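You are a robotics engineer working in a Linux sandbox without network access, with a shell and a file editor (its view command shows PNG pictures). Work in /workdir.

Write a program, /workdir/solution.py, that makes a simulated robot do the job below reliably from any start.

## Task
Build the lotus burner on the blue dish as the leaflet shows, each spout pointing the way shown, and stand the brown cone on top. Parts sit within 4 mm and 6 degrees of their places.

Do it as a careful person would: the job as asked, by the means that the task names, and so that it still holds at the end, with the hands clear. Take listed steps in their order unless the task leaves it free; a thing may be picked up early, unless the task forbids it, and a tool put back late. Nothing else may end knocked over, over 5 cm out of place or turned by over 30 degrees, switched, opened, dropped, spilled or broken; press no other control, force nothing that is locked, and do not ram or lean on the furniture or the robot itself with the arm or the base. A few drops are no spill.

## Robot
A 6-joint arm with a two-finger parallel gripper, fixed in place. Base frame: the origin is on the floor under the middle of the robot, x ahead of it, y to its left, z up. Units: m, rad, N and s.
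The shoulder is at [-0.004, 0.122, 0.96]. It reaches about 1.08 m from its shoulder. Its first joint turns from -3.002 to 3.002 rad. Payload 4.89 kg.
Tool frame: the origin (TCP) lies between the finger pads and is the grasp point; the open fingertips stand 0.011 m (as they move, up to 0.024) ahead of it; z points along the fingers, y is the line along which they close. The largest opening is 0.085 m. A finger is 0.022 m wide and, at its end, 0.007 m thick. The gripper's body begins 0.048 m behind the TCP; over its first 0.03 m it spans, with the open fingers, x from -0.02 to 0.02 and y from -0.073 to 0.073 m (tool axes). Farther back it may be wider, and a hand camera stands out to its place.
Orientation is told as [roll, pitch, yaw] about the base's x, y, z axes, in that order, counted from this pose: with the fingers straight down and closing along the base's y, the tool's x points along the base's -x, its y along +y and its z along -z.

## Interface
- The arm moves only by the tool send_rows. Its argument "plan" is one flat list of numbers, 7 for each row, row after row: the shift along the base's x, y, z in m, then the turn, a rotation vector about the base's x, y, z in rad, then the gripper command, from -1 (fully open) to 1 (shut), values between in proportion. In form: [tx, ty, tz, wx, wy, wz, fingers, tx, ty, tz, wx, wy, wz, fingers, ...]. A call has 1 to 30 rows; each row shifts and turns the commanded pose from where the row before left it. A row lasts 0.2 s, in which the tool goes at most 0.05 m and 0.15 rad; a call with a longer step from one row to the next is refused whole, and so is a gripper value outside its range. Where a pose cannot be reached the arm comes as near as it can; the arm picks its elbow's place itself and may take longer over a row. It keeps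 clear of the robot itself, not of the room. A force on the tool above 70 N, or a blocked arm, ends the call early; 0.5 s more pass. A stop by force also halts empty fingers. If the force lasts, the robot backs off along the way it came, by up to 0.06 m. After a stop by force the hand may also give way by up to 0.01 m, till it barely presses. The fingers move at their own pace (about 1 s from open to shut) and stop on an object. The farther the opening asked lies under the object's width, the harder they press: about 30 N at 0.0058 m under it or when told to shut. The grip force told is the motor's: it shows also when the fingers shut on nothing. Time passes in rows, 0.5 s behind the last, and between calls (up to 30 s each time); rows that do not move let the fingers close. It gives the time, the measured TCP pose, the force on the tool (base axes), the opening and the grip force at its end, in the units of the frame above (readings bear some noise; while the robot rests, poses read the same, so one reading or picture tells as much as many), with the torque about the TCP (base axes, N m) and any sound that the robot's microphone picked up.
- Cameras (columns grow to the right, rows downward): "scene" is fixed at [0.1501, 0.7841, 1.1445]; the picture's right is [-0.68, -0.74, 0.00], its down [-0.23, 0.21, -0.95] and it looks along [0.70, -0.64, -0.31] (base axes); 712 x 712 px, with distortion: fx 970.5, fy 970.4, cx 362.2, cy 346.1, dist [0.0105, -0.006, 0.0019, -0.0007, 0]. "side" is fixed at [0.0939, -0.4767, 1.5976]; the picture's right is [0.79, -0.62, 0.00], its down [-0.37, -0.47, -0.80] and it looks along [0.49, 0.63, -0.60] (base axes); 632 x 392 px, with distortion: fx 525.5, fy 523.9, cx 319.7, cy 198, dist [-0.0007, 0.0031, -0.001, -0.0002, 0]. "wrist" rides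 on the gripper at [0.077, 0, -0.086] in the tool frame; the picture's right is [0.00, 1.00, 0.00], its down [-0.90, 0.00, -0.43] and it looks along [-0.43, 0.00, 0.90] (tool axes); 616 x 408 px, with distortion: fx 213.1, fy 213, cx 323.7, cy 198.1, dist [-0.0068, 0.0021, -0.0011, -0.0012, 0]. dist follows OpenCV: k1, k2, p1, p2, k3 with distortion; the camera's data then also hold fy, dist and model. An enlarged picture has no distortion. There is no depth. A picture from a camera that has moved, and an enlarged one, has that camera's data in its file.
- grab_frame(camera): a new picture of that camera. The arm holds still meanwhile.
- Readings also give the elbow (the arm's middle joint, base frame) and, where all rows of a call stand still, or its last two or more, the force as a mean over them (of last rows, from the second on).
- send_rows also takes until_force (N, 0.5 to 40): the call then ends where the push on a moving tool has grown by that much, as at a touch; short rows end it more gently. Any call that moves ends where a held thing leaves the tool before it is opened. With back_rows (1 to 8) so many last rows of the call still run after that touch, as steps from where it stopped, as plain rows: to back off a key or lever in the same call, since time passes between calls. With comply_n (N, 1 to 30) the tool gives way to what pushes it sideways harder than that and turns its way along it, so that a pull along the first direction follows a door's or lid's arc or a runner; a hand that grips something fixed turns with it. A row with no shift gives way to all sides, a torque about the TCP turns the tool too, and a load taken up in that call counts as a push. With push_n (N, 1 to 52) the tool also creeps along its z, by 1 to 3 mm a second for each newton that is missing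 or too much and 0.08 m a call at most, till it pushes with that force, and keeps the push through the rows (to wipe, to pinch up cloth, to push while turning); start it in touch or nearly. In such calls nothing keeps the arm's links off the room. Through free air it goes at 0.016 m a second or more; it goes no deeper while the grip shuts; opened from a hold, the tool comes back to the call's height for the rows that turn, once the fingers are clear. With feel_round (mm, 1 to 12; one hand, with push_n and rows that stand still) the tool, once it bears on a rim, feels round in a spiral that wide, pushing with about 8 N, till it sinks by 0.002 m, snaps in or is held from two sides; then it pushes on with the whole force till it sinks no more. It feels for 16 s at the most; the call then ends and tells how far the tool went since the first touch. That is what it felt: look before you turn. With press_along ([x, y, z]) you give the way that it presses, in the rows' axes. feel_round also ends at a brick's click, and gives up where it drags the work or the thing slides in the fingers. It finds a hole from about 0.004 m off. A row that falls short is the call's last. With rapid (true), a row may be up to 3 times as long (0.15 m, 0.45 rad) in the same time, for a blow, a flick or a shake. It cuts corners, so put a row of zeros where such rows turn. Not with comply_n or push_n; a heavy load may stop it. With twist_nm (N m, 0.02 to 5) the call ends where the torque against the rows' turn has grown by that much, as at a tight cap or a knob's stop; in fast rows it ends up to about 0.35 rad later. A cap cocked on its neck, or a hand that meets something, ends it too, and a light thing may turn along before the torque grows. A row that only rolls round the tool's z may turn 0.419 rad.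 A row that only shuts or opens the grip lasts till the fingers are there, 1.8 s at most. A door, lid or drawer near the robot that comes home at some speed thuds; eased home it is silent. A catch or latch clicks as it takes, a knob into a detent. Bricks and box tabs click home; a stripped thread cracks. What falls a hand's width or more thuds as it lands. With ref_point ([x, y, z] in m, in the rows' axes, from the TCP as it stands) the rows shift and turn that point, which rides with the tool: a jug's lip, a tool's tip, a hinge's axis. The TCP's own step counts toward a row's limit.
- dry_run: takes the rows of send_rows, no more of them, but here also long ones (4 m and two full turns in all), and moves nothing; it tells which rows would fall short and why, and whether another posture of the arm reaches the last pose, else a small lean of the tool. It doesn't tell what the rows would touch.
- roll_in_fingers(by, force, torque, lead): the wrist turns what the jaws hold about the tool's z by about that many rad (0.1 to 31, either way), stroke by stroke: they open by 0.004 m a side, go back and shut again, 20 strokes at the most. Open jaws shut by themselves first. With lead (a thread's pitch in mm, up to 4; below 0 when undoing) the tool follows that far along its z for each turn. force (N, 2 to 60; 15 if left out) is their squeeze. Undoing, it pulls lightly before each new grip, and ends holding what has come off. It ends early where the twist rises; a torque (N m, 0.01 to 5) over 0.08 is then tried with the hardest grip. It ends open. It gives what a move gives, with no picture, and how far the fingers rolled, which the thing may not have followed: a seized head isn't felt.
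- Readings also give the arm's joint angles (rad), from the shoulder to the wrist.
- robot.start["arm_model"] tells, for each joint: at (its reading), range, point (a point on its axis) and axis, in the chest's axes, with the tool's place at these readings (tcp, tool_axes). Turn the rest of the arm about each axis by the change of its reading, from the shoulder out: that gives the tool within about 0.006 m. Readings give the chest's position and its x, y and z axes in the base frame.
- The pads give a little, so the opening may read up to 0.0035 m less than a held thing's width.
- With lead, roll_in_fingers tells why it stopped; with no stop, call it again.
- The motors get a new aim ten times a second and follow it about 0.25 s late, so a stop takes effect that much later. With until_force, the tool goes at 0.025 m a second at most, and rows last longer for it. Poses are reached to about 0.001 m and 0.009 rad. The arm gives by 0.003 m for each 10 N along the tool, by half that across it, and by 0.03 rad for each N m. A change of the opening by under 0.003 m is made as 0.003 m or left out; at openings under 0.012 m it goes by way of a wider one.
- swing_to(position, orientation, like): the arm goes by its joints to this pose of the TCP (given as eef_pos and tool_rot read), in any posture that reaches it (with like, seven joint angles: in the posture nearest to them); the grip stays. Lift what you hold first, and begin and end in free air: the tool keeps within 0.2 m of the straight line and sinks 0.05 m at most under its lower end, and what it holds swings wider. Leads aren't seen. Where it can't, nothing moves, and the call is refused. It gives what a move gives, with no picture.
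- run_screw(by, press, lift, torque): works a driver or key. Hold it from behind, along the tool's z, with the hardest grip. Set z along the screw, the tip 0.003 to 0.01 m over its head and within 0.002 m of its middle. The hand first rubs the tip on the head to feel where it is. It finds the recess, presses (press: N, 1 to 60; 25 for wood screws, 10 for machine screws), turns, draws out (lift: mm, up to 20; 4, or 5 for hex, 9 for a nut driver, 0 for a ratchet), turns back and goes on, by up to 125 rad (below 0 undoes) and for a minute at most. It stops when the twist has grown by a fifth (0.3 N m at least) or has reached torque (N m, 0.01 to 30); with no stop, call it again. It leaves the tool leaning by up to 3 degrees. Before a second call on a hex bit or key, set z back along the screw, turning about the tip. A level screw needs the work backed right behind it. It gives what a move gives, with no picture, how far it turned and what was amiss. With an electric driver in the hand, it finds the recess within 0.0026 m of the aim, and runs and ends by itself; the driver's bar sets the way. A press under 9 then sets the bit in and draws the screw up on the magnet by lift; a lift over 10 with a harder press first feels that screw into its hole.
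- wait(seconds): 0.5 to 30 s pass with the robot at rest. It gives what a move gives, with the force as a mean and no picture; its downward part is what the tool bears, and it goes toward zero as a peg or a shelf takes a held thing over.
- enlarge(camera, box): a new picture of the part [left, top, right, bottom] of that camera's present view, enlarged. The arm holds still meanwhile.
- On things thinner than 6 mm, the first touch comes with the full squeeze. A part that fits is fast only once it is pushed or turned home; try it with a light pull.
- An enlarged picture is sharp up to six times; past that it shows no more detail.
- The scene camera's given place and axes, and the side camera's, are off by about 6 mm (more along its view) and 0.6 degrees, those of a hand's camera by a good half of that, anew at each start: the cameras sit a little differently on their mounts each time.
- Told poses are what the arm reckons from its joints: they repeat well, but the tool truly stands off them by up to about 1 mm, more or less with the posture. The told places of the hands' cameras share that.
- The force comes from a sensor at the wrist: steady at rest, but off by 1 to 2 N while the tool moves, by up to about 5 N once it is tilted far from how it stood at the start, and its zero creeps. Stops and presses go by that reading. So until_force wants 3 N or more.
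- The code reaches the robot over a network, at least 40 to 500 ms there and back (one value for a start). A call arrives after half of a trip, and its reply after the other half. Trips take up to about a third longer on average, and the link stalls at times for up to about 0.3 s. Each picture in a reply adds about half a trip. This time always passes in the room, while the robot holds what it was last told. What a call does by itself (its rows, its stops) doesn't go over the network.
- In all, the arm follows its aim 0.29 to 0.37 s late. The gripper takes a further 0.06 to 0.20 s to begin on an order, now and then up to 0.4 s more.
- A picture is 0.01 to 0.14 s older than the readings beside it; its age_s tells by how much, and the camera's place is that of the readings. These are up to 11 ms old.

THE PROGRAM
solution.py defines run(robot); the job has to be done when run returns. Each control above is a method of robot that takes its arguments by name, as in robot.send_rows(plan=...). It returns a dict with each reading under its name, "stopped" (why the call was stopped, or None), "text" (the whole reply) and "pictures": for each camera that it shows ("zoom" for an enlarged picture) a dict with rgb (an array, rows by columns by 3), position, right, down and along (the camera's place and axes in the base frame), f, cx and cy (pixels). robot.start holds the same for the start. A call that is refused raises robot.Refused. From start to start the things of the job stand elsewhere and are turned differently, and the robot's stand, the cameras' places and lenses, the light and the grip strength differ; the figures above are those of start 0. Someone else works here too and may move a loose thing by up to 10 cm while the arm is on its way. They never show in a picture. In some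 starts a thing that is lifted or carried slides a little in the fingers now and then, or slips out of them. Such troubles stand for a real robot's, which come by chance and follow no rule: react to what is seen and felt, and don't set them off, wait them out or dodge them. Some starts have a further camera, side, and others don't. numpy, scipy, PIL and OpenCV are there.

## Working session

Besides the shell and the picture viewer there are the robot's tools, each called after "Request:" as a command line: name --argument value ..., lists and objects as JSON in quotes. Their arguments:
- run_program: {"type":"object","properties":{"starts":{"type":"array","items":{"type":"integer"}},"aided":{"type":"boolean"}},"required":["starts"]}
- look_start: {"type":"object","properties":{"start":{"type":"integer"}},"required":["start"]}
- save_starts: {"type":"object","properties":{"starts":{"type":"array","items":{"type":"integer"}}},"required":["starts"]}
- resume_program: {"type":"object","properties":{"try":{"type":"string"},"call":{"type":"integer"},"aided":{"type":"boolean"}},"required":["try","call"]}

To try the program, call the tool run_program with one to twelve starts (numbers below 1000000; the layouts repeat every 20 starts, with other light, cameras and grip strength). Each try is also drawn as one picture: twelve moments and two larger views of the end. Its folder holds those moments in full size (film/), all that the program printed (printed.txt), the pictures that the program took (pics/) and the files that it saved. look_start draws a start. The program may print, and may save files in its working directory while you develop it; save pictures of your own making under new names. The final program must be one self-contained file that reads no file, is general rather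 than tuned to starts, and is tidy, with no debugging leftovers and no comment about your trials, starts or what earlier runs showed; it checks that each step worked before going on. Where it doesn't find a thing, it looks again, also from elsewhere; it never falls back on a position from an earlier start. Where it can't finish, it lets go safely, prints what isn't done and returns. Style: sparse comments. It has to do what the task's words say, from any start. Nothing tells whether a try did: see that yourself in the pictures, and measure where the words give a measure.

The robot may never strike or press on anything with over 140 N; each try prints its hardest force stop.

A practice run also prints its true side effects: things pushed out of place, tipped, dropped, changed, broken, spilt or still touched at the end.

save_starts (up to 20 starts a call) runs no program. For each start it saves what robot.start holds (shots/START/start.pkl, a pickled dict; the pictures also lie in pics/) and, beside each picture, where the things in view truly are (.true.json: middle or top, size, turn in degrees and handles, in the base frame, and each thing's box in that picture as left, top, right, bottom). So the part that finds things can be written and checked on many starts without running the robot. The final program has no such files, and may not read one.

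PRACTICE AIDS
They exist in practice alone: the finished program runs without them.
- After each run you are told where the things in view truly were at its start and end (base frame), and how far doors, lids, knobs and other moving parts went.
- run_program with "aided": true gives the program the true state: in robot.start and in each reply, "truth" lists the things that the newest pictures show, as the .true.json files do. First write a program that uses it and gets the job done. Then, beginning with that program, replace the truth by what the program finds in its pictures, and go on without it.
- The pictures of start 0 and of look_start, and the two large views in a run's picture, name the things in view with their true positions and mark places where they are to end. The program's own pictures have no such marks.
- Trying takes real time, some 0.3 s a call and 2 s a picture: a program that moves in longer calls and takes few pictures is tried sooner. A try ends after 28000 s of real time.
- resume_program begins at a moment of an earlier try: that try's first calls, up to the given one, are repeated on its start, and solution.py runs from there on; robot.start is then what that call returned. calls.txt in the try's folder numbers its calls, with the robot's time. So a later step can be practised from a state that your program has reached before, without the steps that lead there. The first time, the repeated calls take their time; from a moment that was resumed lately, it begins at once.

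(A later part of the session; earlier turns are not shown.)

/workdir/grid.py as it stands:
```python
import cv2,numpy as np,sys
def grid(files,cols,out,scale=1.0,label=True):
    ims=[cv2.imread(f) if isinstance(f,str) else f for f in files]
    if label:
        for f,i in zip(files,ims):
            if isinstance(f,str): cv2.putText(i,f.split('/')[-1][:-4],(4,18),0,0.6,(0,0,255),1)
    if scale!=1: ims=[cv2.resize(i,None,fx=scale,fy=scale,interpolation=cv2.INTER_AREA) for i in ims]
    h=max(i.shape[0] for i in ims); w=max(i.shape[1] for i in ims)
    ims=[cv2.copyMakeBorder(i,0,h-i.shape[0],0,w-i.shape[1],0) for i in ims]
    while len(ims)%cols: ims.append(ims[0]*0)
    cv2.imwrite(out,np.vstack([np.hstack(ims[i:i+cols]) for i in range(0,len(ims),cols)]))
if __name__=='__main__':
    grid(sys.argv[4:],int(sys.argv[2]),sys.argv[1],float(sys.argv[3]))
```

```bash
cd /workdir && cat src/p4_shapes.py src/p5_arm.py
```

```text
# ---------------------------------------------------------------- the kit

class Shape:
    """A round thing with its origin in the middle of its foot; the profile is (radius, height) in mm."""

    has_spout = False

    def __init__(self, name, colour, profile, sides=48):
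        self.name, self.colour = name, colour
        radii, levels = np.array(profile).T * MM
        self.radius, self.height = radii.max(), levels[-1]
        self.middle = UP * (levels[0] + levels[-1]) / 2
        self.hull = np.vstack([ring(r, z, sides) for r, z in zip(radii, levels)])
        self.solid = np.vstack([ring(np.interp(z, levels, radii), z, 8 + int(self.radius / MM))
                                for z in np.arange(self.height, levels[0] - MM, -4 * MM)])
        self.core = np.outer(np.linspace(0.3, 0.95, 10), UP * self.height)
        self.marks = np.zeros((0, 6))
        self.pose, self.held, self.placed, self.may_lie = None, False, False, False

    def lost(self, how):
        self.pose, self.placed, self.may_lie = None, False, True
        return Trouble(f"the {self.name} {how}")

    def outline(self, view, pose):
        return view.outline(pose, self.hull, 60)

    def edges(self, view, pose):
        from_above = pose.inverse()(view.eye.p)[2] > self.height
        return np.vstack([self.outline(view, pose), self.marks if from_above else self.marks[:0]])

    def body(self):
        return self.pose(self.solid)

    def pin_down(self, views, pose):
        """Fits it upright, from a place that is right to a few millimetres."""
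        if self.has_spout:
            moves = lattice(span(1.6 * MM, 0.8 * MM), span(1.6 * MM, 0.8 * MM), yaw=span(np.pi, 3 * DEG))
            pose = scan(views, self, pose, pose, moves)[0]
        moves = lattice(span(2 * MM, 0.4 * MM), span(2 * MM, 0.4 * MM), yaw=span(3 * DEG * self.has_spout, DEG))
        pose = scan(views, self, pose, pose, moves)[0]
        return refine(views, self, pose, pose, [0.01, 0.01, 0, 0, 0, 0.1 * self.has_spout], (0.8 * MM, 0.5 * MM))[0]

    def standing(self, view):
        """Its pose near the known one, and whether the view bears that out."""
        moves = lattice(span(12 * MM, MM), span(12 * MM, MM))
        pose, merit = scan([view], self, self.pose, self.pose, moves, True)
        pose = self.pin_down([view], pose)
        return pose, merit > 0.4 and match([view], self, pose) > 0.7

    def in_hand(self, view, tool):
        """The same between the fingers, where it may have slid or swung."""
        pose, spin = self.pose, self.has_spout
        for moves in (lattice(span(3 * MM, 1.5 * MM), [0], np.arange(-6, 24) * MM, pitch=span(24 * DEG, 4 * DEG),
                              yaw=span(12 * DEG * spin, 4 * DEG)),
                      lattice(span(2 * MM, 0.5 * MM), span(0.5 * MM, 0.5 * MM), span(2 * MM, 0.5 * MM),
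                              pitch=span(3 * DEG, 1.5 * DEG), yaw=span(4 * DEG * spin, 2 * DEG))):
            frame = Pose(pose(UP * (self.tips + self.height) / 2), tool.R)
            costs = np.minimum(np.abs(moves) @ [10, 0, 10, 0, 0.3, 0.1], 0.05) + 0.3 * np.abs(moves[:, 4]) * (not spin)
            pose = scan([view], self, pose, frame, moves, costs=costs)[0]
        pose = refine([view], self, pose, frame, [0.002, 0.001, 0.002, 0.01, 0.03, 0.1 * spin])[0]
        return pose, match([view], self, pose) > 0.7

    def sits(self, base, seat, depth, spout=0.0):
        """Its foot goes depth deep into its base, to the point seat there; spout is told in the dish's axes."""
        self.base, self.seat, self.depth = base, np.array(seat), depth
        self.place = Pose(base.place(seat), about_z(spout))
        return self


class Dish(Shape):
    SOCKETS = np.array([(4, -10), (30, 29), (-17, 34)]) * MM
    PEBBLES = np.array([(-52, -12, 12.3, 11), (-40, -32, 11.3, 8)]) * MM

    def __init__(self):
        super().__init__("blue dish", "blue", [(80, 0), (85, 21)], 96)
        self.marks = np.vstack(
            [circle(84.95 * MM, 20.75 * MM, 48), circle(80.35 * MM, 22 * MM, 72)]
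            + [circle(r, z, 24, (x, y)) for x, y, z, r in self.PEBBLES]
            + [circle(r * MM, z * MM, 20, at) for at in self.SOCKETS
               for r, z in ((12.5, 29), (8.25, 29), (6.25, 27))])
        self.solid = np.vstack([self.solid] + [ring(12.5 * MM, 29 * MM, 16, at) for at in self.SOCKETS]
                               + [ring(0.7 * r, z + 5 * MM, 8, (x, y)) for x, y, z, r in self.PEBBLES])
        self.place = Pose(np.zeros(3))

    def edges(self, view, pose):
        return self.marks


class Foot(Shape):
    def edges(self, view, pose):
        edges = view.outline(pose, self.hull, 120)
        return edges[edges[:, 2] < 8 * MM]


class Stem(Shape):
    def __init__(self, name, height):
        super().__init__(name, "brass", [(5, 0), (5.9, 1.3), (5.9, height - 1.3), (5, height)])
        self.marks = circle(4.8 * MM, self.height, 24)
        self.width, self.tips = 12 * MM, max(self.height - 50 * MM, 25 * MM)
        self.foot = Foot("foot", "brass", [(5, 0), (5.9, 1.3), (5.9, 30)])

    def outline(self, view, pose):
        """The foot of a standing stem may be in a hole."""
        edges = view.outline(pose, self.hull, 80)
        return edges if pose.tilt > 0.3 else edges[edges[:, 2] > min(26 * MM, 0.45 * self.height)]

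    def by_top(self, view, shifts):
        """Its sides mirror the room, but its top is an even disc, yellow or glaring."""
        uv = [view.project(self.pose(ring(r * MM, self.height)) + shifts[:, None]) for r in (2.4, 4.1, 5.5)]
        middle, inner, outer = (view.sample(view.smooth, points) for points in uv)
        red, green, blue = inner.mean(1).T
        merit = (np.minimum(length(inner - outer) / 40, 1).mean(1) * np.minimum(4 - 4 * blue / green + (red > 250), 1)
                 - length(middle - middle.mean(1, keepdims=True)).mean(1) / 60)
        return self.pose.shifted(shifts[merit.argmax()]), merit.max() > 0.5

    def standing(self, view):
        pose, seen = self.by_top(view, lattice(span(12 * MM, 0.4 * MM), span(12 * MM, 0.4 * MM))[:, :3])
        return refine([view], self, pose, pose, [0.001, 0.001, 0, 0, 0, 0], (0.6 * MM, 0.4 * MM))[0], seen

    def in_hand(self, view, tool):
        return self.by_top(view, lattice(y=span(0.9 * MM, 0.3 * MM), z=np.arange(-10, 52, 0.5) * MM)[:, :3] @ tool.R.T)

    def swung(self, view, tool):
        """Its pose, turned about its top till its foot is where the view shows it."""
        moves = lattice(roll=span(1.2 * MM, 0.3 * MM), pitch=span(18 * MM, 0.3 * MM))
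        return scan([view], self.foot, self.pose, Pose(self.pose(UP * self.height), tool.R), moves / self.height,
                    costs=np.minimum(50 * length(moves), 0.2))[0]


class Bowl(Shape):
    """Twelve-sided, on a collar, with its spout along x."""

    has_spout = True

    def __init__(self, colour, r, with_ring=False):
        super().__init__(colour + " bowl", colour, [(r - 0.3, 18), (r + 0.1, 29.3), (r - 0.8, 30)], 12)
        side = np.array([(r - 1, 7.05, 27.7), (r + 10.7, 4.3, 27.5)]) * MM
        spout = polyline(np.vstack([side, side[::-1] * [1, -1, 1]]), 36)
        if with_ring:
            inside = [circle(15.8 * MM, 24.8 * MM, 28), circle(12.8 * MM, 23 * MM, 28)]
        else:
            inside = [polyline(np.array([(4, y, 19.5), (r - 8, y, 19.5)]) * MM @ about_z(a * DEG), 4)
                      for a in np.arange(22.5, 360, 45) for y in (-0.45, 0.45)]
        self.marks = np.vstack([polyline(ring((r - 3) * MM, 29.5 * MM, 12)[1:], 44), spout] + inside)
        self.core = ring((r - 2) * MM, 28 * MM, 12)
        self.spout = spout[4:-4:2, :3]
        self.solid = np.vstack([self.solid, ring(11.5 * MM, 0, 16), self.spout, self.spout - UP * 8 * MM])
        self.width, self.tips = (2 * r - 1) * MM, 7 * MM


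class Cone(Shape):
    def __init__(self):
        super().__init__("brown cone", "brown", [(11.6, 0), (11.3, 5), (6.3, 34), (3.8, 40)])
        self.width, self.tips = 18 * MM, 15 * MM


def kit():
    """The dish, and the parts in the leaflet's order."""
    dish = Dish()
    stems = [Stem(name + " stem", height).sits(dish, [*socket, 9 * MM], 20 * MM)
             for name, height, socket in zip(("short", "medium", "long"), (46, 82, 118), dish.SOCKETS)]
    bowls = [bowl.sits(stem, UP * (stem.height - 14 * MM), 14 * MM, spout * DEG) for bowl, stem, spout in
             zip((Bowl("green", 29), Bowl("yellow", 26), Bowl("pink", 23, True)), stems, (-108, -123.7, -6.1))]
    return dish, stems + bowls + [Cone().sits(bowls[-1], UP * 18 * MM, 12 * MM)]
# ---------------------------------------------------------------- the arm

DOWN = np.diag([-1.0, 1.0, -1.0])
WIDEST = 85 * MM
SHOULDER = np.array([0.06, 0.0, 0.96])
WRIST_ASIDE = 0.107


def fingertip(opening):
    """How far the fingertips stand ahead of the TCP."""
    return 0.011 + 0.92 * (np.sqrt(0.05715 ** 2 - (opening / 2 - 0.005) ** 2) - 0.043)


def hand_boxes(narrow, wide):
    """The room the hand takes between two openings: corners of boxes in the tool's frame, for y > 0."""
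    a, b, tip = narrow / 2 / MM, wide / 2 / MM, fingertip(narrow) / MM
    return np.array([[(-11, a, tip - 6), (11, b + 7, tip)],
                     [(-11, a, tip - 38), (11, b + 13, tip - 6)],
                     [(-20, a, -66), (20, b + 32, tip - 36)],
                     [(-20, 0, -70), (20, max(b + 32, 50), -48)],
                     [(-20, 0, -110), (20, 62 + 0.3 * b, -62)],
                     [(-57, 0, -125), (100, 15, -79)],
                     [(-40, 0, -170), (40, 40, -85)],
                     [(-60, 0, -300), (60, 60, -170)]]) * MM


def clearance(tool, boxes, points):
    q = tool.inverse()(points[length(points - tool.p) < 0.3])
    q[:, 1] = np.abs(q[:, 1])
    return min(length(np.maximum(np.maximum(low - q, q - high), 0)).min(initial=0.1) for low, high in boxes)


def lowest_point(tool, boxes):
    up = tool.R[2] * [1, -np.sign(tool.R[2, 1]), 1]
    return tool.p[2] + (np.array(boxes) * up).min(1).sum(1).min()


def upright(position, yaw, pitch=0.0):
    return Pose(position, about_z(yaw) @ turn([0, pitch, 0]) @ DOWN)


def bearing(position):
    """About the angle of the arm's first joint when the tool is there."""
    x, y, _ = position - SHOULDER
    return np.arctan2(y, x) - np.arcsin(WRIST_ASIDE / max(np.hypot(x, y), 0.2))


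def lean_and_yaw(tool):
    """The yaw is counted so that it doesn't jump within the last joint's range."""
    lean = unit(np.cross(tool.axis, UP)) * (np.pi - tool.tilt)
    yaw = Pose(tool.p, turn(-lean) @ tool.R @ DOWN).heading
    return np.r_[lean, bearing(tool.p) + wrap(yaw - bearing(tool.p))]


def in_reach(tool):
    wrist = tool([0, 0, -0.242])
    x, _, z = (wrist - SHOULDER) @ about_z(bearing(wrist))
    lean = np.arctan2(tool.axis @ about_z(bearing(wrist))[:, 0], -tool.axis[2])
    return np.hypot(x - 0.1 * np.cos(lean), z - 0.1 * np.sin(lean)) < 0.808


def wrist_allows(tool):
    *lean, yaw = lean_and_yaw(tool)
    return abs(yaw - bearing(tool.p)) < 2.85 - 0.5 * length(np.array(lean))


def path(start, end, step=0.04):
    a, b = np.r_[start.p, lean_and_yaw(start)], np.r_[end.p, lean_and_yaw(end)]
    rows = max(length((b - a)[:3]) / step, (length((b - a)[3:6]) + abs(b[6] - a[6])) / 0.14)
    return [Pose(x[:3], turn(x[3:6]) @ about_z(x[6]) @ DOWN) for x in np.linspace(a, b, int(rows) + 2)]


def through(corners, step):
    poses = corners[:1]
    for corner in corners[1:]:
        if not close(corner, poses[-1], MM, 0.01):
            poses += path(poses[-1], corner, step)[1:]
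    return poses


class Arm:
    def __init__(self, robot):
        self.robot, self.state = robot, robot.start
        self.grip = 1 - 2 * min(self.width, WIDEST) / WIDEST
        self.lens = View(robot.start["pictures"]["wrist"])
        self.camera = self.pose.inverse() * self.lens.told
        self.mount = np.zeros(6)
        self.held, self.hold, self.gripped = None, None, None

    @property
    def pose(self):
        return Pose(self.state["eef_pos"], Rotation.from_euler("xyz", self.state["tool_rot"]).as_matrix() @ DOWN)

    @property
    def width(self):
        return self.state["width"]

    def send(self, poses, **guards):
        """Goes through the poses from the first one on; False if it was stopped."""
        rows = [[*(b.p - a.p), *rotvec(b.R @ a.R.T), self.grip] for a, b in zip(poses, poses[1:])]
        for i in range(0, len(rows), 30):
            reply = self.robot.send_rows(plan=np.ravel(rows[i:i + 30]).tolist(), **guards)
            self.state = self.robot.wait(seconds=0.5) if reply["stopped"] else reply
            self.check_hold()
            if reply["stopped"]:
                return False
            if "out of reach" in reply["text"] and length(self.pose.p - poses[:i + 31][-1].p) > 3 * MM:
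                raise Trouble("the arm fell short")
        return True

    def check_hold(self):
        part = self.held
        if not part:
            return
        part.pose = self.pose * self.hold
        if abs(self.width - self.gripped) > 4 * MM:
            self.state = self.robot.wait(seconds=1.0)
            self.gripped = self.width
            if self.width > 3 * MM:
                raise Trouble(f"the {part.name} has shifted in the fingers")
            self.held, part.held = None, False
            raise part.lost("slipped out of the fingers")

    def follow(self, poses):
        if not self.send(poses):
            raise Trouble("the arm was stopped on its way")

    def move(self, target, step=0.04):
        self.follow(path(self.pose, target, step))

    def feel(self, shift, force=4, step=3 * MM):
        """Goes on in a straight line; False if it touched something."""
        return self.send(path(self.pose, self.pose.shifted(shift), step), until_force=force)

    def align(self, target, point=np.zeros(3)):
        """Brings the tool to the target, and that point of the tool's frame closely so."""
        self.move(target, 0.015)
        for _ in range(3):
            error = target(point) - self.pose(point)
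            if length(error[:2]) < 0.5 * MM and abs(error[2]) < 1.5 * MM:
                break
            self.move(self.pose.shifted(0.6 * error))

    def open_to(self, opening):
        self.grip = 1 - 2 * float(np.clip(opening, 0, WIDEST)) / WIDEST
        self.send([self.pose] * 2)
        self.send([self.pose] * 2)

    def picture(self, box):
        reply = self.robot.enlarge(camera="wrist", box=[int(v) for v in box])
        view = View(reply["pictures"]["zoom"], self.mount)
        for low, high in hand_boxes(self.width, self.width)[:4]:
            corners = block([0, low[1] + MM, low[2]], high + MM, 1.0)
            view.hand += [self.pose(corners), self.pose(corners * [1, -1, 1])]
        view.hide([])
        return view

    def close_up(self, points, margin=12 * MM):
        """An enlarged picture that takes in these points."""
        self.lens.told = self.pose * self.camera
        self.lens.remount(self.mount)
        uv, margin = self.lens.project(points), margin * self.lens.scale(points.mean(0))
        low = np.clip(uv.min(0) - margin, 0, self.lens.size - 60)
        return self.picture([*low, *np.clip(uv.max(0) + margin, low + 60, self.lens.size)])

    def overview(self, half_width=0.32):
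        width, height = self.lens.size
        return self.picture([(0.52 - half_width) * width, 0, min(0.52 + half_width, 1) * width,
                             min(2 * half_width, 1) * height])
```

```bash
cd /workdir && cat src/p6_bench.py
```

```text
# ---------------------------------------------------------------- what stands where

class Bench:
    """Keeps track of the things on the table and moves the hand among them."""

    def __init__(self, robot):
        self.robot, self.arm = robot, Arm(robot)
        self.dish, self.parts = kit()
        self.table = 0.74
        self.fixtures, self.bare = {}, None
        self.calibrated = False

    def known(self, but=None):
        return [t for t in [self.dish] + self.parts if t.pose is not None and t is not but]

    def obstacles(self, but=None):
        bodies = [thing.body() for thing in self.known(but) if not thing.held]
        return np.vstack([np.zeros((0, 3)), *bodies, *self.fixtures.values()])

    def travel(self, target):
        """Goes there over what is in the way. A load is carried no higher than it has to be."""
        arm, start, points = self.arm, self.arm.pose, self.obstacles()
        boxes, way = list(hand_boxes(arm.width, arm.width)), path(start, target, 0.015 if arm.held else 0.03)
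        if arm.held:
            load = arm.hold(arm.held.solid)
            load[:, 1] = np.abs(load[:, 1])
            boxes.append((load.min(0) * [1, 0, 1], load.max(0) - 0.025 * arm.pose.R[2].clip(None, 0)))
        heights = []
        for pose in way:
            z = self.table + 0.03 + pose.p[2] - lowest_point(pose, boxes)
            z = z if arm.held else max(z, start.p[2], target.p[2], self.table + 0.15)
            while z < self.table + 0.33 and clearance(pose.at_height(z), boxes, points) < 0.015:
                z += 0.008
            heights.append(z)
        heights = maximum_filter1d(heights, 3)
        heights[[0, -1]] = np.maximum(heights[[0, -1]], [start.p[2], target.p[2]])
        heights = np.minimum(np.maximum.accumulate(heights), np.maximum.accumulate(heights[::-1])[::-1])
        corners = [start]
        for pose, z in zip(way, heights):
            top = max(z, corners[-1].p[2])
            corners += [corners[-1].at_height(top), pose.at_height(top), pose.at_height(z)]
        arm.follow(through(corners + [target], 0.02 if arm.held else 0.04))

    def look_down(self, spot, yaw=0.0):
        tool = upright([*(spot - about_z(yaw) @ [0.055, 0, 0])[:2], self.table + 0.28], yaw)
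        while not in_reach(tool.shifted(0.03 * UP)):
            tool = tool.shifted(-0.01 * unit(tool.p * [1, 1, 0]))
        self.travel(tool)
        return self.arm.overview()

    def face(self, point, yaw, pitch=0.0, distance=0.2):
        """Brings the camera about that far from the point, if the arm can do that; False if not."""
        tool, boxes = upright(np.zeros(3), yaw, pitch), hand_boxes(self.arm.width, self.arm.width)
        for far in distance + np.arange(0, 0.15, 0.02):
            target = tool.shifted(point - tool(self.arm.camera.p + far * unit(np.array([-0.2, 0, 1]))))
            if in_reach(target) and wrist_allows(target) and clearance(target, boxes, self.obstacles()) > 0.02:
                self.travel(target)
                return True
        return False

    def uncover(self, views, thing):
        """Leaves out of the views what may stand in front of the thing."""
        def covers(other, eye):
            if thing.pose is None or thing is self.dish:
                return True
            gap = (other.pose(other.middle) - thing.pose(thing.middle)) * [1, 1, 0]
            if length(gap) < other.radius + thing.radius or other.held:
                return other.body()[:, 2].max() > thing.body()[:, 2].max()
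            return (eye - thing.pose(thing.middle)) @ unit(gap) > thing.radius

        for view in views:
            view.hide([t.body() for t in self.known(thing) if t is not self.dish and covers(t, view.eye.p)])

    # The dish

    def dish_spots(self, views, low, high, step, n):
        spots = block([*low, self.table], [*high, self.table], step)
        inside = np.vstack([ring(0.076, 0.018, 16), ring(0.05, 0.01, 8)])
        merit = colour_share(views, "blue", spots, inside) * colour_share(views, "wood", spots, ring(0.115, 0, 16))
        return spots[peaks(spots, merit, 0.25, 0.1, n)]

    def dish_guesses(self):
        if self.dish.pose is not None:
            yield self.dish.pose.p
        for camera in [name for name in self.robot.start["pictures"] if name != "wrist"][::-1]:
            view = View(self.robot.grab_frame(camera=camera)["pictures"][camera])
            yield from (p for p in self.dish_spots([view], (0.3, -0.7), (0.92, 0.7), 0.01, 2) if length(p[:2]) < 0.97)
        for y in (0.1, 0.35, -0.15, -0.4):
            yield np.array([0.65, y, self.table])

    def find_dish(self):
        for guess in self.dish_guesses():
            for _ in range(2):
                view = self.look_down(guess)
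                self.uncover([view], self.dish)
                spots = self.dish_spots([view], guess[:2] - 0.25, guess[:2] + 0.25, 0.005, 1)
                if not len(spots):
                    break
                if length((spots[0] - guess)[:2]) < 0.07 and self.fit_dish(view, spots[0]):
                    return view
                guess = spots[0]
        raise Trouble("the blue dish was not found")

    def fit_dish(self, view, spot):
        dish, yaws = self.dish, span(np.pi, 2 * DEG)
        on, around = (np.vstack([ring(k * r, z, 8, (x, y)) for x, y, z, r in dish.PEBBLES]) for k in (0.5, 1.7))
        bright = [view.sample(view.smooth, view.project(spot + points @ turn(np.outer(-yaws, UP)))).mean((1, 2))
                  for points in (on, around)]
        pose = Pose(spot, about_z(yaws[np.argmax(bright[0] - bright[1])]))
        for moves in (lattice(span(9 * MM, 1.5 * MM), span(9 * MM, 1.5 * MM), span(12 * MM, 6 * MM),
                              yaw=span(8 * DEG, 2 * DEG)),
                      lattice(span(3 * MM, MM), span(3 * MM, MM), span(6 * MM, 2 * MM), yaw=span(2 * DEG, DEG))):
            pose = scan([view], dish, pose, pose, moves * [1, 1, not self.calibrated, 1, 1, 1])[0]
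        pose, share = refine([view], dish, pose, pose, [0.01, 0.01, 0.01 * (not self.calibrated), 0, 0, 0.05])
        if share > 0.5:
            self.put_dish(pose)
        return share > 0.5

    def put_dish(self, pose):
        for part in self.parts:
            if part.placed:
                part.pose = pose * self.dish.pose.inverse() * part.pose
        self.dish.pose = pose

    def follow_dish(self, views):
        dish = self.dish
        self.uncover(views, dish)
        moves = lattice(span(4 * MM, 0.8 * MM), span(4 * MM, 0.8 * MM), yaw=span(3 * DEG, DEG))
        pose = scan(views, dish, dish.pose, dish.pose, moves)[0]
        pose, share = refine(views, dish, pose, pose, [0.01, 0.01, 0, 0, 0, 0.05])
        if share > 0.55:
            self.put_dish(pose)
        return share > 0.55

    def calibrate(self, views):
        """Finds how the camera sits on the hand, and the table's height, from views of the dish all round."""
        arm, dish = self.arm, self.dish
        middle = dish.pose([0.006, 0.018, 0.025])
        for yaw, pitch, distance in ((0, 0.3, 0.24), (0, -0.5, 0.25), (-1.7, 0, 0.22), (0, 0, 0.22), (1.7, 0, 0.22)):
            if self.face(middle, yaw, pitch, distance):
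                views = views + [arm.close_up(middle + ring(0.06, 0), 0)]
        points, sightings = dish.marks[::12, :3], []
        for view in views:
            moves = lattice(span(12 * MM, MM), span(12 * MM, MM), span(3 * MM, 3 * MM))
            pose = scan([view], dish, dish.pose, dish.pose, moves)[0]
            pose, share = refine([view], dish, pose, pose, [0.01, 0.01, 0.01, 0, 0, 0.05])
            if share > 0.5 and view.sees(view.project(pose(points))).mean() > 0.4:
                sightings.append((view, view.project(pose(points))))

        def place(x):
            for view in views:
                view.remount(x[4:])
            return Pose(x[:3], about_z(x[3]))

        def prior(x):
            return np.r_[x[4:7] / 0.004, x[7:] / 0.008]

        def misfit(x):
            pose = place(x)
            return np.r_[np.ravel([view.project(pose(points)) - uv for view, uv in sightings]), prior(x)]

        x = least_squares(misfit, np.r_[dish.pose.p, dish.pose.heading, np.zeros(6)], loss="soft_l1", x_scale=MM).x
        x, share = fit_edges(views, dish.edges, place, x, (MM, 0.6 * MM, 0.5 * MM), prior)
        if share < 0.68:
            raise Trouble("the views of the dish don't agree")
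        dish.pose, self.table, arm.mount, self.calibrated = place(x), x[2], x[4:], True

    # The rest of the table

    def survey(self):
        """Looks over the table and finds the dish and all loose parts anew."""
        loose = [part for part in self.parts if not part.placed]
        for part in loose:
            part.pose = None
        views = [self.find_dish()]
        views += [self.look_down(self.dish.pose.p + [0, y, 0]) for y in (0.11, 0.24, -0.28, -0.13)]
        if not self.calibrated:
            self.calibrate(views)
            self.find_leaflet(views)
        spots = self.table_spots(views)
        patch = np.vstack([ring(0.02, 0, 6), ring(0.045, 0, 12)])
        self.bare = spots[colour_share(views, "wood", spots, patch) > 0.85]
        self.find_parts(views, spots)
        if any(part.pose is None for part in loose):
            views += [self.look_down(self.dish.pose.p + [x, y, 0]) for x, y in
                      ((0.12, -0.2), (0.12, -0.35), (0, -0.45), (-0.12, -0.25), (-0.12, 0), (-0.12, 0.2))]
            self.find_parts(views, self.table_spots(views))
        if "rack" not in self.fixtures:
            self.find_rack()
        missing = [part.name for part in loose if part.pose is None]
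        if missing:
            raise Trouble("not found: " + ", ".join(missing))

    def find_leaflet(self, views):
        """Its foot is where paper begins behind the dish; from there it leans back, like any paper in line with it."""
        best, leaflet = 0.35, None
        for angle in span(20 * DEG, DEG):
            axes = about_z(angle)
            feet = self.dish.pose.p + np.outer(np.arange(0.08, 0.3, 0.003), axes[:, 0])
            edge = np.outer(span(0.15, 0.02), axes[:, 1])
            merit = (colour_share(views, "white", feet + 0.004 * axes[:, 0], edge)
                     * colour_share(views, "wood", feet - 0.005 * axes[:, 0], edge))
            if merit.max() > best:
                best, leaflet = merit.max(), Pose(feet[merit.argmax()], axes)
        if leaflet is not None:
            line = np.outer(span(0.7, 0.005), [0, 1, 0])
            paper = np.max([colour_share(views, "white", leaflet(line + [x, 0, 0]), ring(2 * MM, 0, 4))
                            for x in (0.004, 0.03, 0.06)], 0) > 0.4
            line = line[minimum_filter1d(maximum_filter1d(maximum_filter1d(minimum_filter1d(paper, 13), 15), 17), 17)]
            slope = np.outer(np.arange(0, 0.31, 0.01), [np.sin(30 * DEG), 0, np.cos(30 * DEG)])
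            self.fixtures["leaflet"] = leaflet((line[:, None] + slope).reshape(-1, 3))

    def find_rack(self):
        """The two longer stems stand in its middle and end holes."""
        a, b = (stem.pose for stem in self.parts[1:3])
        if a is not None and b is not None and abs(length(b.p - a.p) - 45 * MM) < 4 * MM:
            rack = Pose(a.p, about_z(np.arctan2(*(b.p - a.p)[1::-1])))
            self.fixtures["rack"] = rack(block([-0.064, -0.018, 0.013], [0.064, 0.018, 0.026], 0.005))

    def table_spots(self, views):
        """Spots all over the table in these views, but for those under the leaflet."""
        spots = block(self.dish.pose.p - [0.4, 0.65, 0], self.dish.pose.p + [0.35, 0.45, 0], 0.005)
        spots = spots[colour_share(views, "wood", spots, ring(0.04, 0, 8)) > 0.2]
        paper = self.fixtures.get("leaflet", np.zeros((0, 3)))
        return spots[KDTree(paper[:, :2]).query(spots[:, :2])[0] > 0.005]

    def find_parts(self, views, spots):
        for part in sorted((part for part in self.parts if part.pose is None), key=lambda part: -part.height):
            self.uncover(views, part)
            halo = ring(part.radius + 12 * MM, 0.8 * part.height, 8)
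            blobs = colour_share(views, part.colour, spots, part.core)
            near = spots[blobs > 0.25]
            blobs = blobs[blobs > 0.25] - 0.7 * colour_share(views, part.colour, near, halo)
            moves = lattice(span(7 * MM, MM), span(7 * MM, MM))
            tries = [scan(views, part, Pose(spot), Pose(spot), moves, True)
                     for spot in near[peaks(near, blobs, 0.15, 0.012, 8)]]
            pose, merit = max(tries, key=lambda t: t[1], default=(None, 0))
            if merit > 0.6:
                part.pose = part.pin_down(views, pose)

    def sight(self, part):
        """Measures a part afresh near its known place; False if it isn't there."""
        view = self.arm.close_up(part.body())
        self.uncover([view], part)
        pose, seen = part.standing(view)
        if seen:
            part.pose = pose
        return seen

    def seek(self, part):
        """The same, and from other sides if need be."""
        middle = part.pose(part.middle)
        return self.sight(part) or any(self.face(middle, yaw) and self.sight(part) for yaw in (0, 1.7, -1.7))

    def free_spot(self, near):
        spots = self.bare[length((self.bare - SHOULDER)[:, :2]) < 0.75]
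        gaps = KDTree(self.obstacles()[:, :2]).query(spots[:, :2])[0]
        return spots[np.argmax(np.minimum(gaps, 0.07) - 0.05 * length(spots - near))]

    def neighbours_stay(self, part):
        """Whether the other loose parts in view still stand where they stood."""
        view = self.arm.overview(0.48)
        for other in self.known(part):
            if other is not self.dish and not other.placed and length(other.pose.p - part.pose.p) < 0.2:
                self.uncover([view], other)
                moves = lattice(span(4 * MM, 2 * MM), span(4 * MM, 2 * MM))
                if (view.sees(view.project(other.body())).mean() > 0.9
                        and scan([view], other, other.pose, other.pose, moves, True)[1] < 0.25):
                    return False
        return True
```

```bash
cd /workdir && cat src/p7_job.py dbg.py devlib.py mk.py edit.py
```

```text
# ---------------------------------------------------------------- the job

PLAY = 12 * MM


class Job(Bench):
    def goal(self, part):
        return Pose(part.base.pose(part.seat), self.dish.pose.R @ part.place.R)

    def sits_right(self, part):
        error = (self.dish.pose * part.place).inverse() * part.pose
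        return length(error.p) < 3.5 * MM and error.tilt < 5 * DEG and abs(error.heading) * part.has_spout < 3.5 * DEG

    # Planning

    def room(self, tool, part, pose, points):
        """How well the hand fits round the part in that pose, in m; less if the camera's view is barred."""
        if not wrist_allows(tool) or not in_reach(tool.shifted(0.06 * UP)):
            return -1.0
        if part.has_spout:
            points = np.vstack([points, pose(part.spout)])
        boxes = hand_boxes(part.width, part.width + PLAY)
        gap = min(clearance(tool, boxes, points[points[:, 2] > lowest_point(tool, boxes) - 2 * MM]), 12 * MM)
        top = tool.inverse()(pose(UP * part.height))[2]
        barred = clearance(tool, [((0, 0, -0.12), (0.07, 0.012, top - 8 * MM))], points) == 0
        effort = length(rotvec(tool.R @ self.arm.pose.R.T))
        return gap * (0.6 if barred else 1) - 0.2 * MM * effort

    def placing(self, part, hold, goal, points, any_way=False):
        """The best pose of the tool that brings a part held like that to the goal, and its room."""
        spins = span(np.pi, 5 * DEG) if any_way or not part.has_spout else [0.0]
        tools = [goal * Pose(np.zeros(3), about_z(spin)) * hold.inverse() for spin in spins]
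        return max(((tool, self.room(tool, part, tool * hold, points)) for tool in tools), key=lambda t: t[1])

    def grasping(self, part, onward=True):
        """The best pose of the tool for taking the part, and its room; onward: a bowl's room at its place counts."""
        points, options = self.obstacles(part), []
        for step, higher in itertools.product(range(70), (0, 7 * MM)):
            tool = upright(part.pose(UP * (part.tips + higher + fingertip(part.width))),
                           part.pose.heading + step * np.pi / 35)
            room = self.room(tool, part, part.pose, points)
            if part.has_spout and onward:
                room = min(room, self.placing(part, tool.inverse() * part.pose, self.goal(part), points)[1])
            on_flats = part.has_spout and step % 5 == 0
            options.append((room * (1.6 if on_flats else 1) * (0.6 if higher else 1), room, tool))
        _, room, tool = max(options, key=lambda t: t[0])
        return tool, room

    # Handling

    def rise(self):
        """Straight up, till the fingers are clear of the parts."""
        tool = self.arm.pose
        points = np.vstack([tool.p] + [t.body() for t in self.known() if not t.held])
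        top = points[length((points - tool.p)[:, :2]) < 0.12, 2].max()
        self.arm.move(tool.at_height(max(top, self.table + 0.1) + 0.04), 0.02)

    def pick(self, part, onward):
        arm = self.arm
        arm.open_to(part.width + PLAY)
        for _ in range(3):
            tool = self.grasping(part, onward)[0]
            grip = part.pose.inverse() * tool
            over = UP * (part.body()[:, 2].max() + 22 * MM - lowest_point(tool, hand_boxes(arm.width, arm.width)))
            self.travel(tool.shifted(over))
            if not self.sight(part):
                raise part.lost("is not where it was")
            if not self.neighbours_stay(part):
                raise part.lost("has other neighbours than before")
            if close(part.pose * grip, tool, 3 * MM, 4 * DEG):
                break
        tool = part.pose * grip
        arm.align(tool.shifted(over))
        if not arm.feel(tool.p - arm.pose.p):
            raise part.lost("could not be reached: the hand touched something")
        if not self.sight(part) or not close(part.pose * grip, arm.pose, 4 * MM, 5 * DEG):
            raise part.lost("is not between the fingers")
        arm.align(part.pose * grip)
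        arm.open_to(0)
        if abs(arm.width - part.width) > 4 * MM:
            raise part.lost("was not gripped properly")
        hold = arm.pose.inverse() * part.pose
        arm.held, arm.hold, arm.gripped = part, Pose(hold.p * [1, 0, 1], hold.R), arm.width
        part.held, part.placed = True, False

    def lift(self, part):
        """False if the part slid so far that it was set back, to be taken anew."""
        arm, stood = self.arm, part.pose
        arm.move(arm.pose.shifted(UP * 55 * MM), 0.008)
        hold = arm.hold
        self.measure_hold(False)
        if arm.hold.p[2] - hold.p[2] < 0.55 * (part.height - part.tips):
            return True
        arm.feel(UP * (stood.p[2] - part.pose.p[2] - 3 * MM), step=2 * MM)
        if part.pose.p[2] > stood.p[2] + 4 * MM:
            return True
        self.let_go(stood.p[2])
        return False

    def measure_hold(self, foot_free=True):
        """Looks how the held part sits in the fingers, and follows it if it has slid."""
        arm, part = self.arm, self.arm.held
        view = arm.close_up(np.vstack([part.body(), part.body() - 20 * MM * UP]), 8 * MM)
        pose, seen = part.in_hand(view, arm.pose)
        if seen:
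            part.pose = pose
            if foot_free and isinstance(part, Stem):
                part.pose = part.swung(view, arm.pose)
            arm.hold = arm.pose.inverse() * part.pose
        return seen

    def let_go(self, level):
        arm, part = self.arm, self.arm.held
        arm.held, part.held = None, False
        part.pose = Pose([*part.pose.p[:2], level], about_z(part.pose.heading))
        arm.open_to(arm.width + PLAY)
        above = part.pose.p[2] + part.height + 22 * MM - lowest_point(arm.pose, hand_boxes(arm.width, arm.width))
        arm.move(arm.pose.shifted(UP * above), 0.01)
        if not self.seek(part):
            raise part.lost("is not where it was put")

    def park(self, part):
        """Stands the held part on a free spot of the table."""
        arm = self.arm
        spot = Pose(self.free_spot(part.pose.p))
        tool = self.placing(part, arm.hold, spot, self.obstacles(), True)[0]
        self.travel(tool.shifted(UP * 45 * MM))
        self.measure_hold()
        arm.align(self.aim(part, Pose(spot.p, about_z(part.pose.heading)), 25 * MM))
        arm.feel(-UP * 32 * MM, step=2 * MM)
        self.let_go(self.table)

    # Fitting a part

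    def over(self, tool, part):
        """The tool raised till the part's foot is higher than all around."""
        foot, points = tool(self.arm.hold.p), np.vstack([thing.body() for thing in self.known(part)])
        return tool.shifted(UP * (points[length((points - foot)[:, :2]) < 0.1, 2].max() + 40 * MM - foot[2]))

    def aim(self, part, goal, lift):
        """The tool's pose that holds the part straight above the goal, with the least turn from now."""
        spin = 0.0 if part.has_spout else (goal.inverse() * part.pose).heading
        return goal * Pose(UP * lift, about_z(spin)) * self.arm.hold.inverse()

    def measure_base(self, part):
        """Looks past the held part at what it goes onto."""
        arm = self.arm
        for aside in (45 * MM, 65 * MM, 30 * MM):
            tool = self.over(self.placing(part, arm.hold, self.goal(part), self.obstacles())[0], part)
            tool = tool.shifted(-aside * unit(tool.R[:, 0] * [1, 1, 0]))
            while not in_reach(tool.shifted(0.01 * UP)):
                tool = tool.shifted(-0.005 * unit(tool.p * [1, 1, 0]))
            self.travel(tool)
            if not self.follow_dish([arm.close_up(self.dish.pose(ring(0.065, 0.02)), 0)]):
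                self.find_dish()
            elif part.base is self.dish or self.sight(part.base):
                return
        raise Trouble(f"the place for the {part.name} was not seen")

    def place(self, part):
        arm = self.arm
        self.measure_base(part)
        if not self.measure_hold():
            raise Trouble(f"the {part.name} does not sit in the fingers as it should")
        goal = self.goal(part)
        tool, room = self.placing(part, arm.hold, goal, self.obstacles())
        if room < MM:
            raise Trouble(f"the {part.name} needs another grip")
        self.travel(self.over(tool, part))
        self.measure_hold()
        self.insert(part, goal)
        self.let_go(goal.p[2])
        part.placed = self.sits_right(part)
        if not part.placed:
            raise Trouble(f"the {part.name} does not sit right")

    def insert(self, part, goal):
        arm = self.arm
        arm.align(self.aim(part, goal, part.pose.p[2] - goal.p[2]), arm.hold.p)
        arm.feel(goal.p + UP * (part.depth + 6 * MM) - part.pose.p)
        for _ in range(3):
            self.measure_hold()
            arm.align(self.aim(part, goal, part.depth + 4 * MM), arm.hold.p)
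            touched = not arm.feel(-UP * (part.depth + 10 * MM), 5, 2 * MM)
            if touched and abs(part.pose.p[2] - goal.p[2]) < 3.5 * MM:
                return
            arm.move(arm.pose.shifted(UP * max(goal.p[2] + part.depth + 8 * MM - part.pose.p[2], 8 * MM)), 0.005)
        raise Trouble(f"the {part.name} did not go in")

    # The whole

    def next_part(self):
        """The stems go in any order, the rest in turn; what sits above a missing part has to come off first."""
        todo = [part for part in self.parts if not part.placed]
        above = [part for part in self.parts[max(self.parts.index(todo[0]), 3):] if part.placed]
        stems = [part for part in todo if isinstance(part, Stem)]
        return above[-1] if above else max(stems, key=lambda s: min(self.grasping(s)[1], 8 * MM), default=todo[0])

    def step(self):
        if self.arm.held:
            return self.park(self.arm.held)
        if any(part.pose is None for part in self.parts):
            self.rise()
            return self.survey()
        part = self.next_part()
        onward = not part.placed and self.grasping(part)[1] > 2 * MM
        self.rise()
        self.pick(part, onward)
        if self.lift(part):
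            self.place(part) if onward else self.park(part)

    def inspect(self):
        """Whether all still sits right; the bowls stand for the stems under them."""
        unsure = self.parts[3:]
        for yaw in (-0.4, 1.7, -1.7, 0.6, 2.5):
            if unsure and self.face(self.dish.pose([0, 0.015, 0.07]), yaw, 0, 0.22):
                self.follow_dish([self.arm.close_up(self.dish.pose(ring(0.065, 0.02)), 0)])
                unsure = [part for part in unsure if not (self.sight(part) and self.sits_right(part))]
        for part in unsure:
            print(part.lost("does not sit right any more"))
        return not unsure

    def back_off(self):
        arm = self.arm
        if not arm.held and arm.grip > 0.99 and arm.width > 3 * MM:
            arm.open_to(arm.width + PLAY)
        arm.move(arm.pose.shifted(UP * 0.03), 0.01)

    def build(self):
        for _ in range(45):
            try:
                if all(part.placed for part in self.parts) and self.inspect():
                    return
                self.step()
            except (Trouble, self.robot.Refused) as trouble:
                print(trouble)
                if "not found" in str(trouble):
                    break
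                self.back_off()
        print("Not done:", ", ".join(part.name for part in self.parts if not part.placed))


def run(robot):
    Job(robot).build()


# ======== development only
import pickle as _pk, time as _tm, traceback as _tb, sys as _sys
np.set_printoptions(suppress=True, precision=2, linewidth=170)
_LOG = []; _T = {}; _J = []
class _Rec:
    def __init__(s, r): s._r = r; s.start = r.start; s.Refused = r.Refused; s._note('start', {}, r.start)
    def _note(s, n, k, o):
        _LOG.append((n, k, {a: b for a, b in o.items() if a != 'pictures'}, {c: {**p, 'rgb': cv2.imencode('.png', p['rgb'])[1]} for c, p in (o.get('pictures') or {}).items()}))
        if o.get('pictures') and _J:
            j = _J[0]; P = lambda q: None if q is None else (q.p, q.R)
            _LOG[-1][2]['snap'] = dict(things={t.name: (P(t.pose), t.held, t.placed) for t in j.parts + [j.dish]}, mount=j.arm.mount, table=j.table, hold=P(j.arm.hold), fixtures=dict(j.fixtures), by=[f.name for f in _tb.extract_stack()[:-2] if f.name != 'f'][-5:])
        if o.get('stopped') and 'until_force' not in k: print('STOP', o['stopped'])
        for l in o.get('text', '').split('\n'):
            if 'sound' in l.lower() or 'heard' in l.lower(): print(l[:150])
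        for t in o.get('truth', []):
            if 'size' in t: _T[t['name']] = t
    def __getattr__(s, n):
        def f(**k):
            o = getattr(s._r, n)(**k); s._note(n, k, o); return o
        return f
_DET = open('detail.txt', 'w'); _print = print
def _say(*a): _print('#%d' % (len(_LOG) - 1), *a, file=_DET, flush=True)
def print(*a): _print('#%d' % (len(_LOG) - 1), *a); _say('!!', *a)
def _rel(a, b):
    d = a.inverse() * b; return np.r_[d.p * 1000, rotvec(d.R) / DEG]
def _wrap(cls, name, after):
    old = getattr(cls, name)
    def f(s, *a, **k):
        pre = {'hold': getattr(s, 'arm', s).hold, 'poses': {t.name: t.pose for t in (s.parts + [s.dish] if hasattr(s, 'parts') else [])}}
        r = old(s, *a, **k); after(s, a, r, pre); return r
    setattr(cls, name, f)
_last = {}
_refine, _scan = refine, scan
def refine(*a, **k):
    r = _refine(*a, **k); _last['share'] = round(float(r[1]), 2); _last['fit'] = r[0]; return r
def scan(*a, **k):
    r = _scan(*a, **k); _last['col' if len(a) > 5 else 'con'] = round(float(r[1]), 2); _last.setdefault('seq', []).append(round(float(r[1]), 2)); return r
def _truth(part):
    t = [t for n, t in _T.items() if n.startswith(part.name.split()[0])]
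    if not t or part.pose is None: return ''
    c = part.pose(UP * (0.042 if 'cone' in part.name else part.height) / 2 + np.array([0.006 * part.has_spout, 0, 0]))
    return 'vs truth %s %s' % (np.round((c - t[0]['centre']) * 1000, 1), round(wrap(part.pose.heading - t[0]['yaw'] * DEG) / DEG, 1) if part.has_spout else '')
_wrap(Bench, 'calibrate', lambda s, a, r, p: _say('cal', s.dish.pose.p * 1000, round(s.dish.pose.heading / DEG, 1), s.arm.mount * 1000))
_wrap(Bench, 'survey', lambda s, a, r, p: _say('survey', [(q.name[:3], None if q.pose is None else np.round(q.pose.p[:2] * 1000).tolist()) for q in s.parts if not q.placed], list(s.fixtures)))
_wrap(Bench, 'sight', lambda s, a, r, p: _say('  sight', a[0].name, r, _last['seq'][-1], _last['share'], (_last['fit'].p - p['poses'][a[0].name].p)[:2] * 1000, round(wrap(_last['fit'].heading - p['poses'][a[0].name].heading) / DEG, 1), _truth(a[0])))
_wrap(Bench, 'follow_dish', lambda s, a, r, p: _say('  dish', r, _last['share'], _rel(p['poses']['blue dish'], _last['fit'])[[0, 1, 5]]))
_wrap(Job, 'grasping', lambda s, a, r, p: _say('grasp', a[0].name, 'yaw', round(lean_and_yaw(r[0])[3] / DEG), 'room', round(r[1] * 1000, 1)))
def _mh(s, a, r, p):
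    q = s.arm.hold; h = p['hold']
    if not r or length(q.p - h.p) > 0.003 or length(rotvec(q.R @ h.R.T)) > 0.05: print('hold', s.arm.held.name, r, (q.p - h.p) * 1000, rotvec(q.R @ h.R.T) / DEG)
    _say('  hold', r, _last['seq'][-1], _last['share'], 'foot', (q.p - h.p) * 1000, 'rot', rotvec(q.R @ h.R.T) / DEG, 'w', s.arm.width, _truth(s.arm.held))
_wrap(Job, 'measure_hold', _mh)
_wrap(Job, 'park', lambda s, a, r, p: print('parked', a[0].name, a[0].pose.p * 1000))
_wrap(Job, 'lift', lambda s, a, r, p: r or print('set back', a[0].name))
def _fl(s, a, r, p):
    if s.held and (not r or a[1:2] == (5,)):
        g = _J[0].goal(s.held) if s.held.base.pose else Pose([0, 0, 0]); _say('  feel', r, (s.held.pose.p - g.p) * 1000, 'F', s.state['contact_force'])
_wrap(Arm, 'feel', _fl)
_wrap(Job, 'place', lambda s, a, r, p: _say('PLACED', a[0].name, _rel(s.dish.pose * a[0].place, a[0].pose), 't', s.arm.state['time_s']))
_init = Job.__init__
def _i(s, r): _init(s, r); _J.append(s)
Job.__init__ = _i
def _final():
    d = _T.get('blue pond dish'); j = _J[0]
    if not d: return
    D = Pose([*d['centre'][:2], 0.74], about_z(d['yaw'] * DEG)); out = []
    for part in j.parts:
        t = [t for n, t in _T.items() if n.startswith(part.name.split()[0])]
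        if not t: continue
        g = D * part.place; c = g(UP * (0.042 if 'cone' in part.name else part.height) / 2 + np.array([0.006 * part.has_spout, 0, 0]))
        out.append('%s %.1f' % (part.name[:3], length(c - t[0]['centre']) * 1000) + ('/%.0f' % (wrap(t[0]['yaw'] * DEG - g.heading) / DEG) if part.has_spout else '') + (' tilt %s' % t[0]['tilt'] if t[0].get('tilt', 0) > 1.5 else ''))
    print('TRUE', ', '.join(out))
_run = run
def run(robot):
    t = _tm.process_time()
    try: _run(_Rec(robot))
    except Exception: _tb.print_exc(file=_sys.stdout)
    _final()
    print('cpu', round(_tm.process_time() - t), 'calls', len(_LOG))
    _pk.dump(_LOG, open('log.pkl', 'wb'))
import pickle,glob,os,sys,numpy as np,cv2
from grid import grid
np.set_printoptions(suppress=True,linewidth=170,precision=2)
def load(path):
    L=pickle.load(open(path+'/log.pkl','rb')); return {n:(p,l) for n,p,l in L}
def build(parts=None):
    fs=sorted(glob.glob('/workdir/src/p*.py'))
    return '\n\n'.join(open(f).read().rstrip()+'\n' for f in fs[:parts])
def draw(v,pts,sc=1,im=None,col=(0,0,255),gain=1.3):
    if im is None: im=cv2.resize(np.clip(v.rgb[:,:,::-1]*gain,0,255).astype(np.uint8),None,fx=sc,fy=sc,interpolation=cv2.INTER_CUBIC)
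    for p in (v.project(pts)+0.5)*sc-0.5:
        if abs(p).max()<1e4: cv2.circle(im,(int(p[0]*16),int(p[1]*16)),14,col,-1,cv2.LINE_AA,4)
    return im
def log(run):
    L=pickle.load(open(glob.glob(f'/workdir/runs/{run}*')[0]+'/log.pkl','rb')); return L
def pic(L,i):
    p=dict(list(L[i][3].values())[0]); p['rgb']=cv2.imdecode(p['rgb'],1); return p
def sheet(L,idx,cols=3,sc=0.9,out='/workdir/tmp/v.png'):
    ims=[]
    for i in idx:
        im=cv2.resize(pic(L,i)['rgb'][:,:,::-1].copy(),(int(616*sc),int(411*sc))); cv2.putText(im,str(i),(4,18),0,0.6,(0,0,255),2); ims.append(im)
    tile(ims,cols,out)
def tile(ims,cols,out='/workdir/tmp/v.png'):
    ims=ims+[ims[0]*0]*(-len(ims)%cols)
    cv2.imwrite(out,np.vstack([np.hstack(ims[i:i+cols]) for i in range(0,len(ims),cols)]))
def calls(L,a,b):
    for i in range(a,b):
        n,k,o,_=L[i]; p=np.reshape(k['plan'],(-1,7)) if 'plan' in k else None
        print(i,n,'' if p is None else (len(p),np.round(p[:,:3].sum(0)*1000,1).tolist(),np.round(p[:,3:6].sum(0),2).tolist(),round(p[-1,6],2)),{a:b for a,b in k.items() if a not in('plan','camera')},*[o.get(x) for x in('time_s','eef_pos','contact_force','width','gripper_force','stopped') if x in o])
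def restore(ns,L,i):
    """A Job in the state it had when picture i was taken; its robot hands out that picture."""
    class R:
        start={**L[0][2],'pictures':{'wrist':{**L[0][3]['wrist'],'rgb':cv2.imdecode(L[0][3]['wrist']['rgb'],1)}}}
        def enlarge(s,**k): return {'pictures':{'zoom':pic(L,i)}}
    j=ns['Job'](R()); Pose=ns['Pose']; s=L[i][2]['snap']; P=lambda q: None if q is None else Pose(*q)
    j.arm.state=[L[k][2] for k in range(i) if 'eef_pos' in L[k][2]][-1]
    j.arm.mount,j.table,j.arm.hold,j.calibrated=s['mount'],s['table'],P(s['hold']),True
    j.fixtures=dict(s.get('fixtures',{}))
    for t in j.parts+[j.dish]:
        q,t.held,t.placed=s['things'][t.name]; t.pose=P(q)
        if t.held: j.arm.held=t
    return j
def tru(L,i,name):
    for k in range(i,-1,-1):
        for t in L[k][2].get('truth',[]):
            if t['name'].startswith(name.split()[0]) and 'size' in t: return t
import sys
from devlib import build
open('/workdir/solution.py','w').write(build()+(open('/workdir/dbg.py').read() if 'final' not in sys.argv else '')+''.join('\n'+open(f).read() for f in sys.argv[1:] if f.endswith('.py')))
def sub(f,a,b,n=1):
    f='/workdir/'+f; s=open(f).read(); assert s.count(a)>=1,(f,a); open(f,'w').write(s.replace(a,b) if n==0 else s.replace(a,b,n))
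def between(f,a,b,new):
    f='/workdir/'+f; s=open(f).read(); i=s.index(a); j=s.index(b,i+1) if b else len(s); open(f,'w').write(s[:i]+new+s[j:])
```

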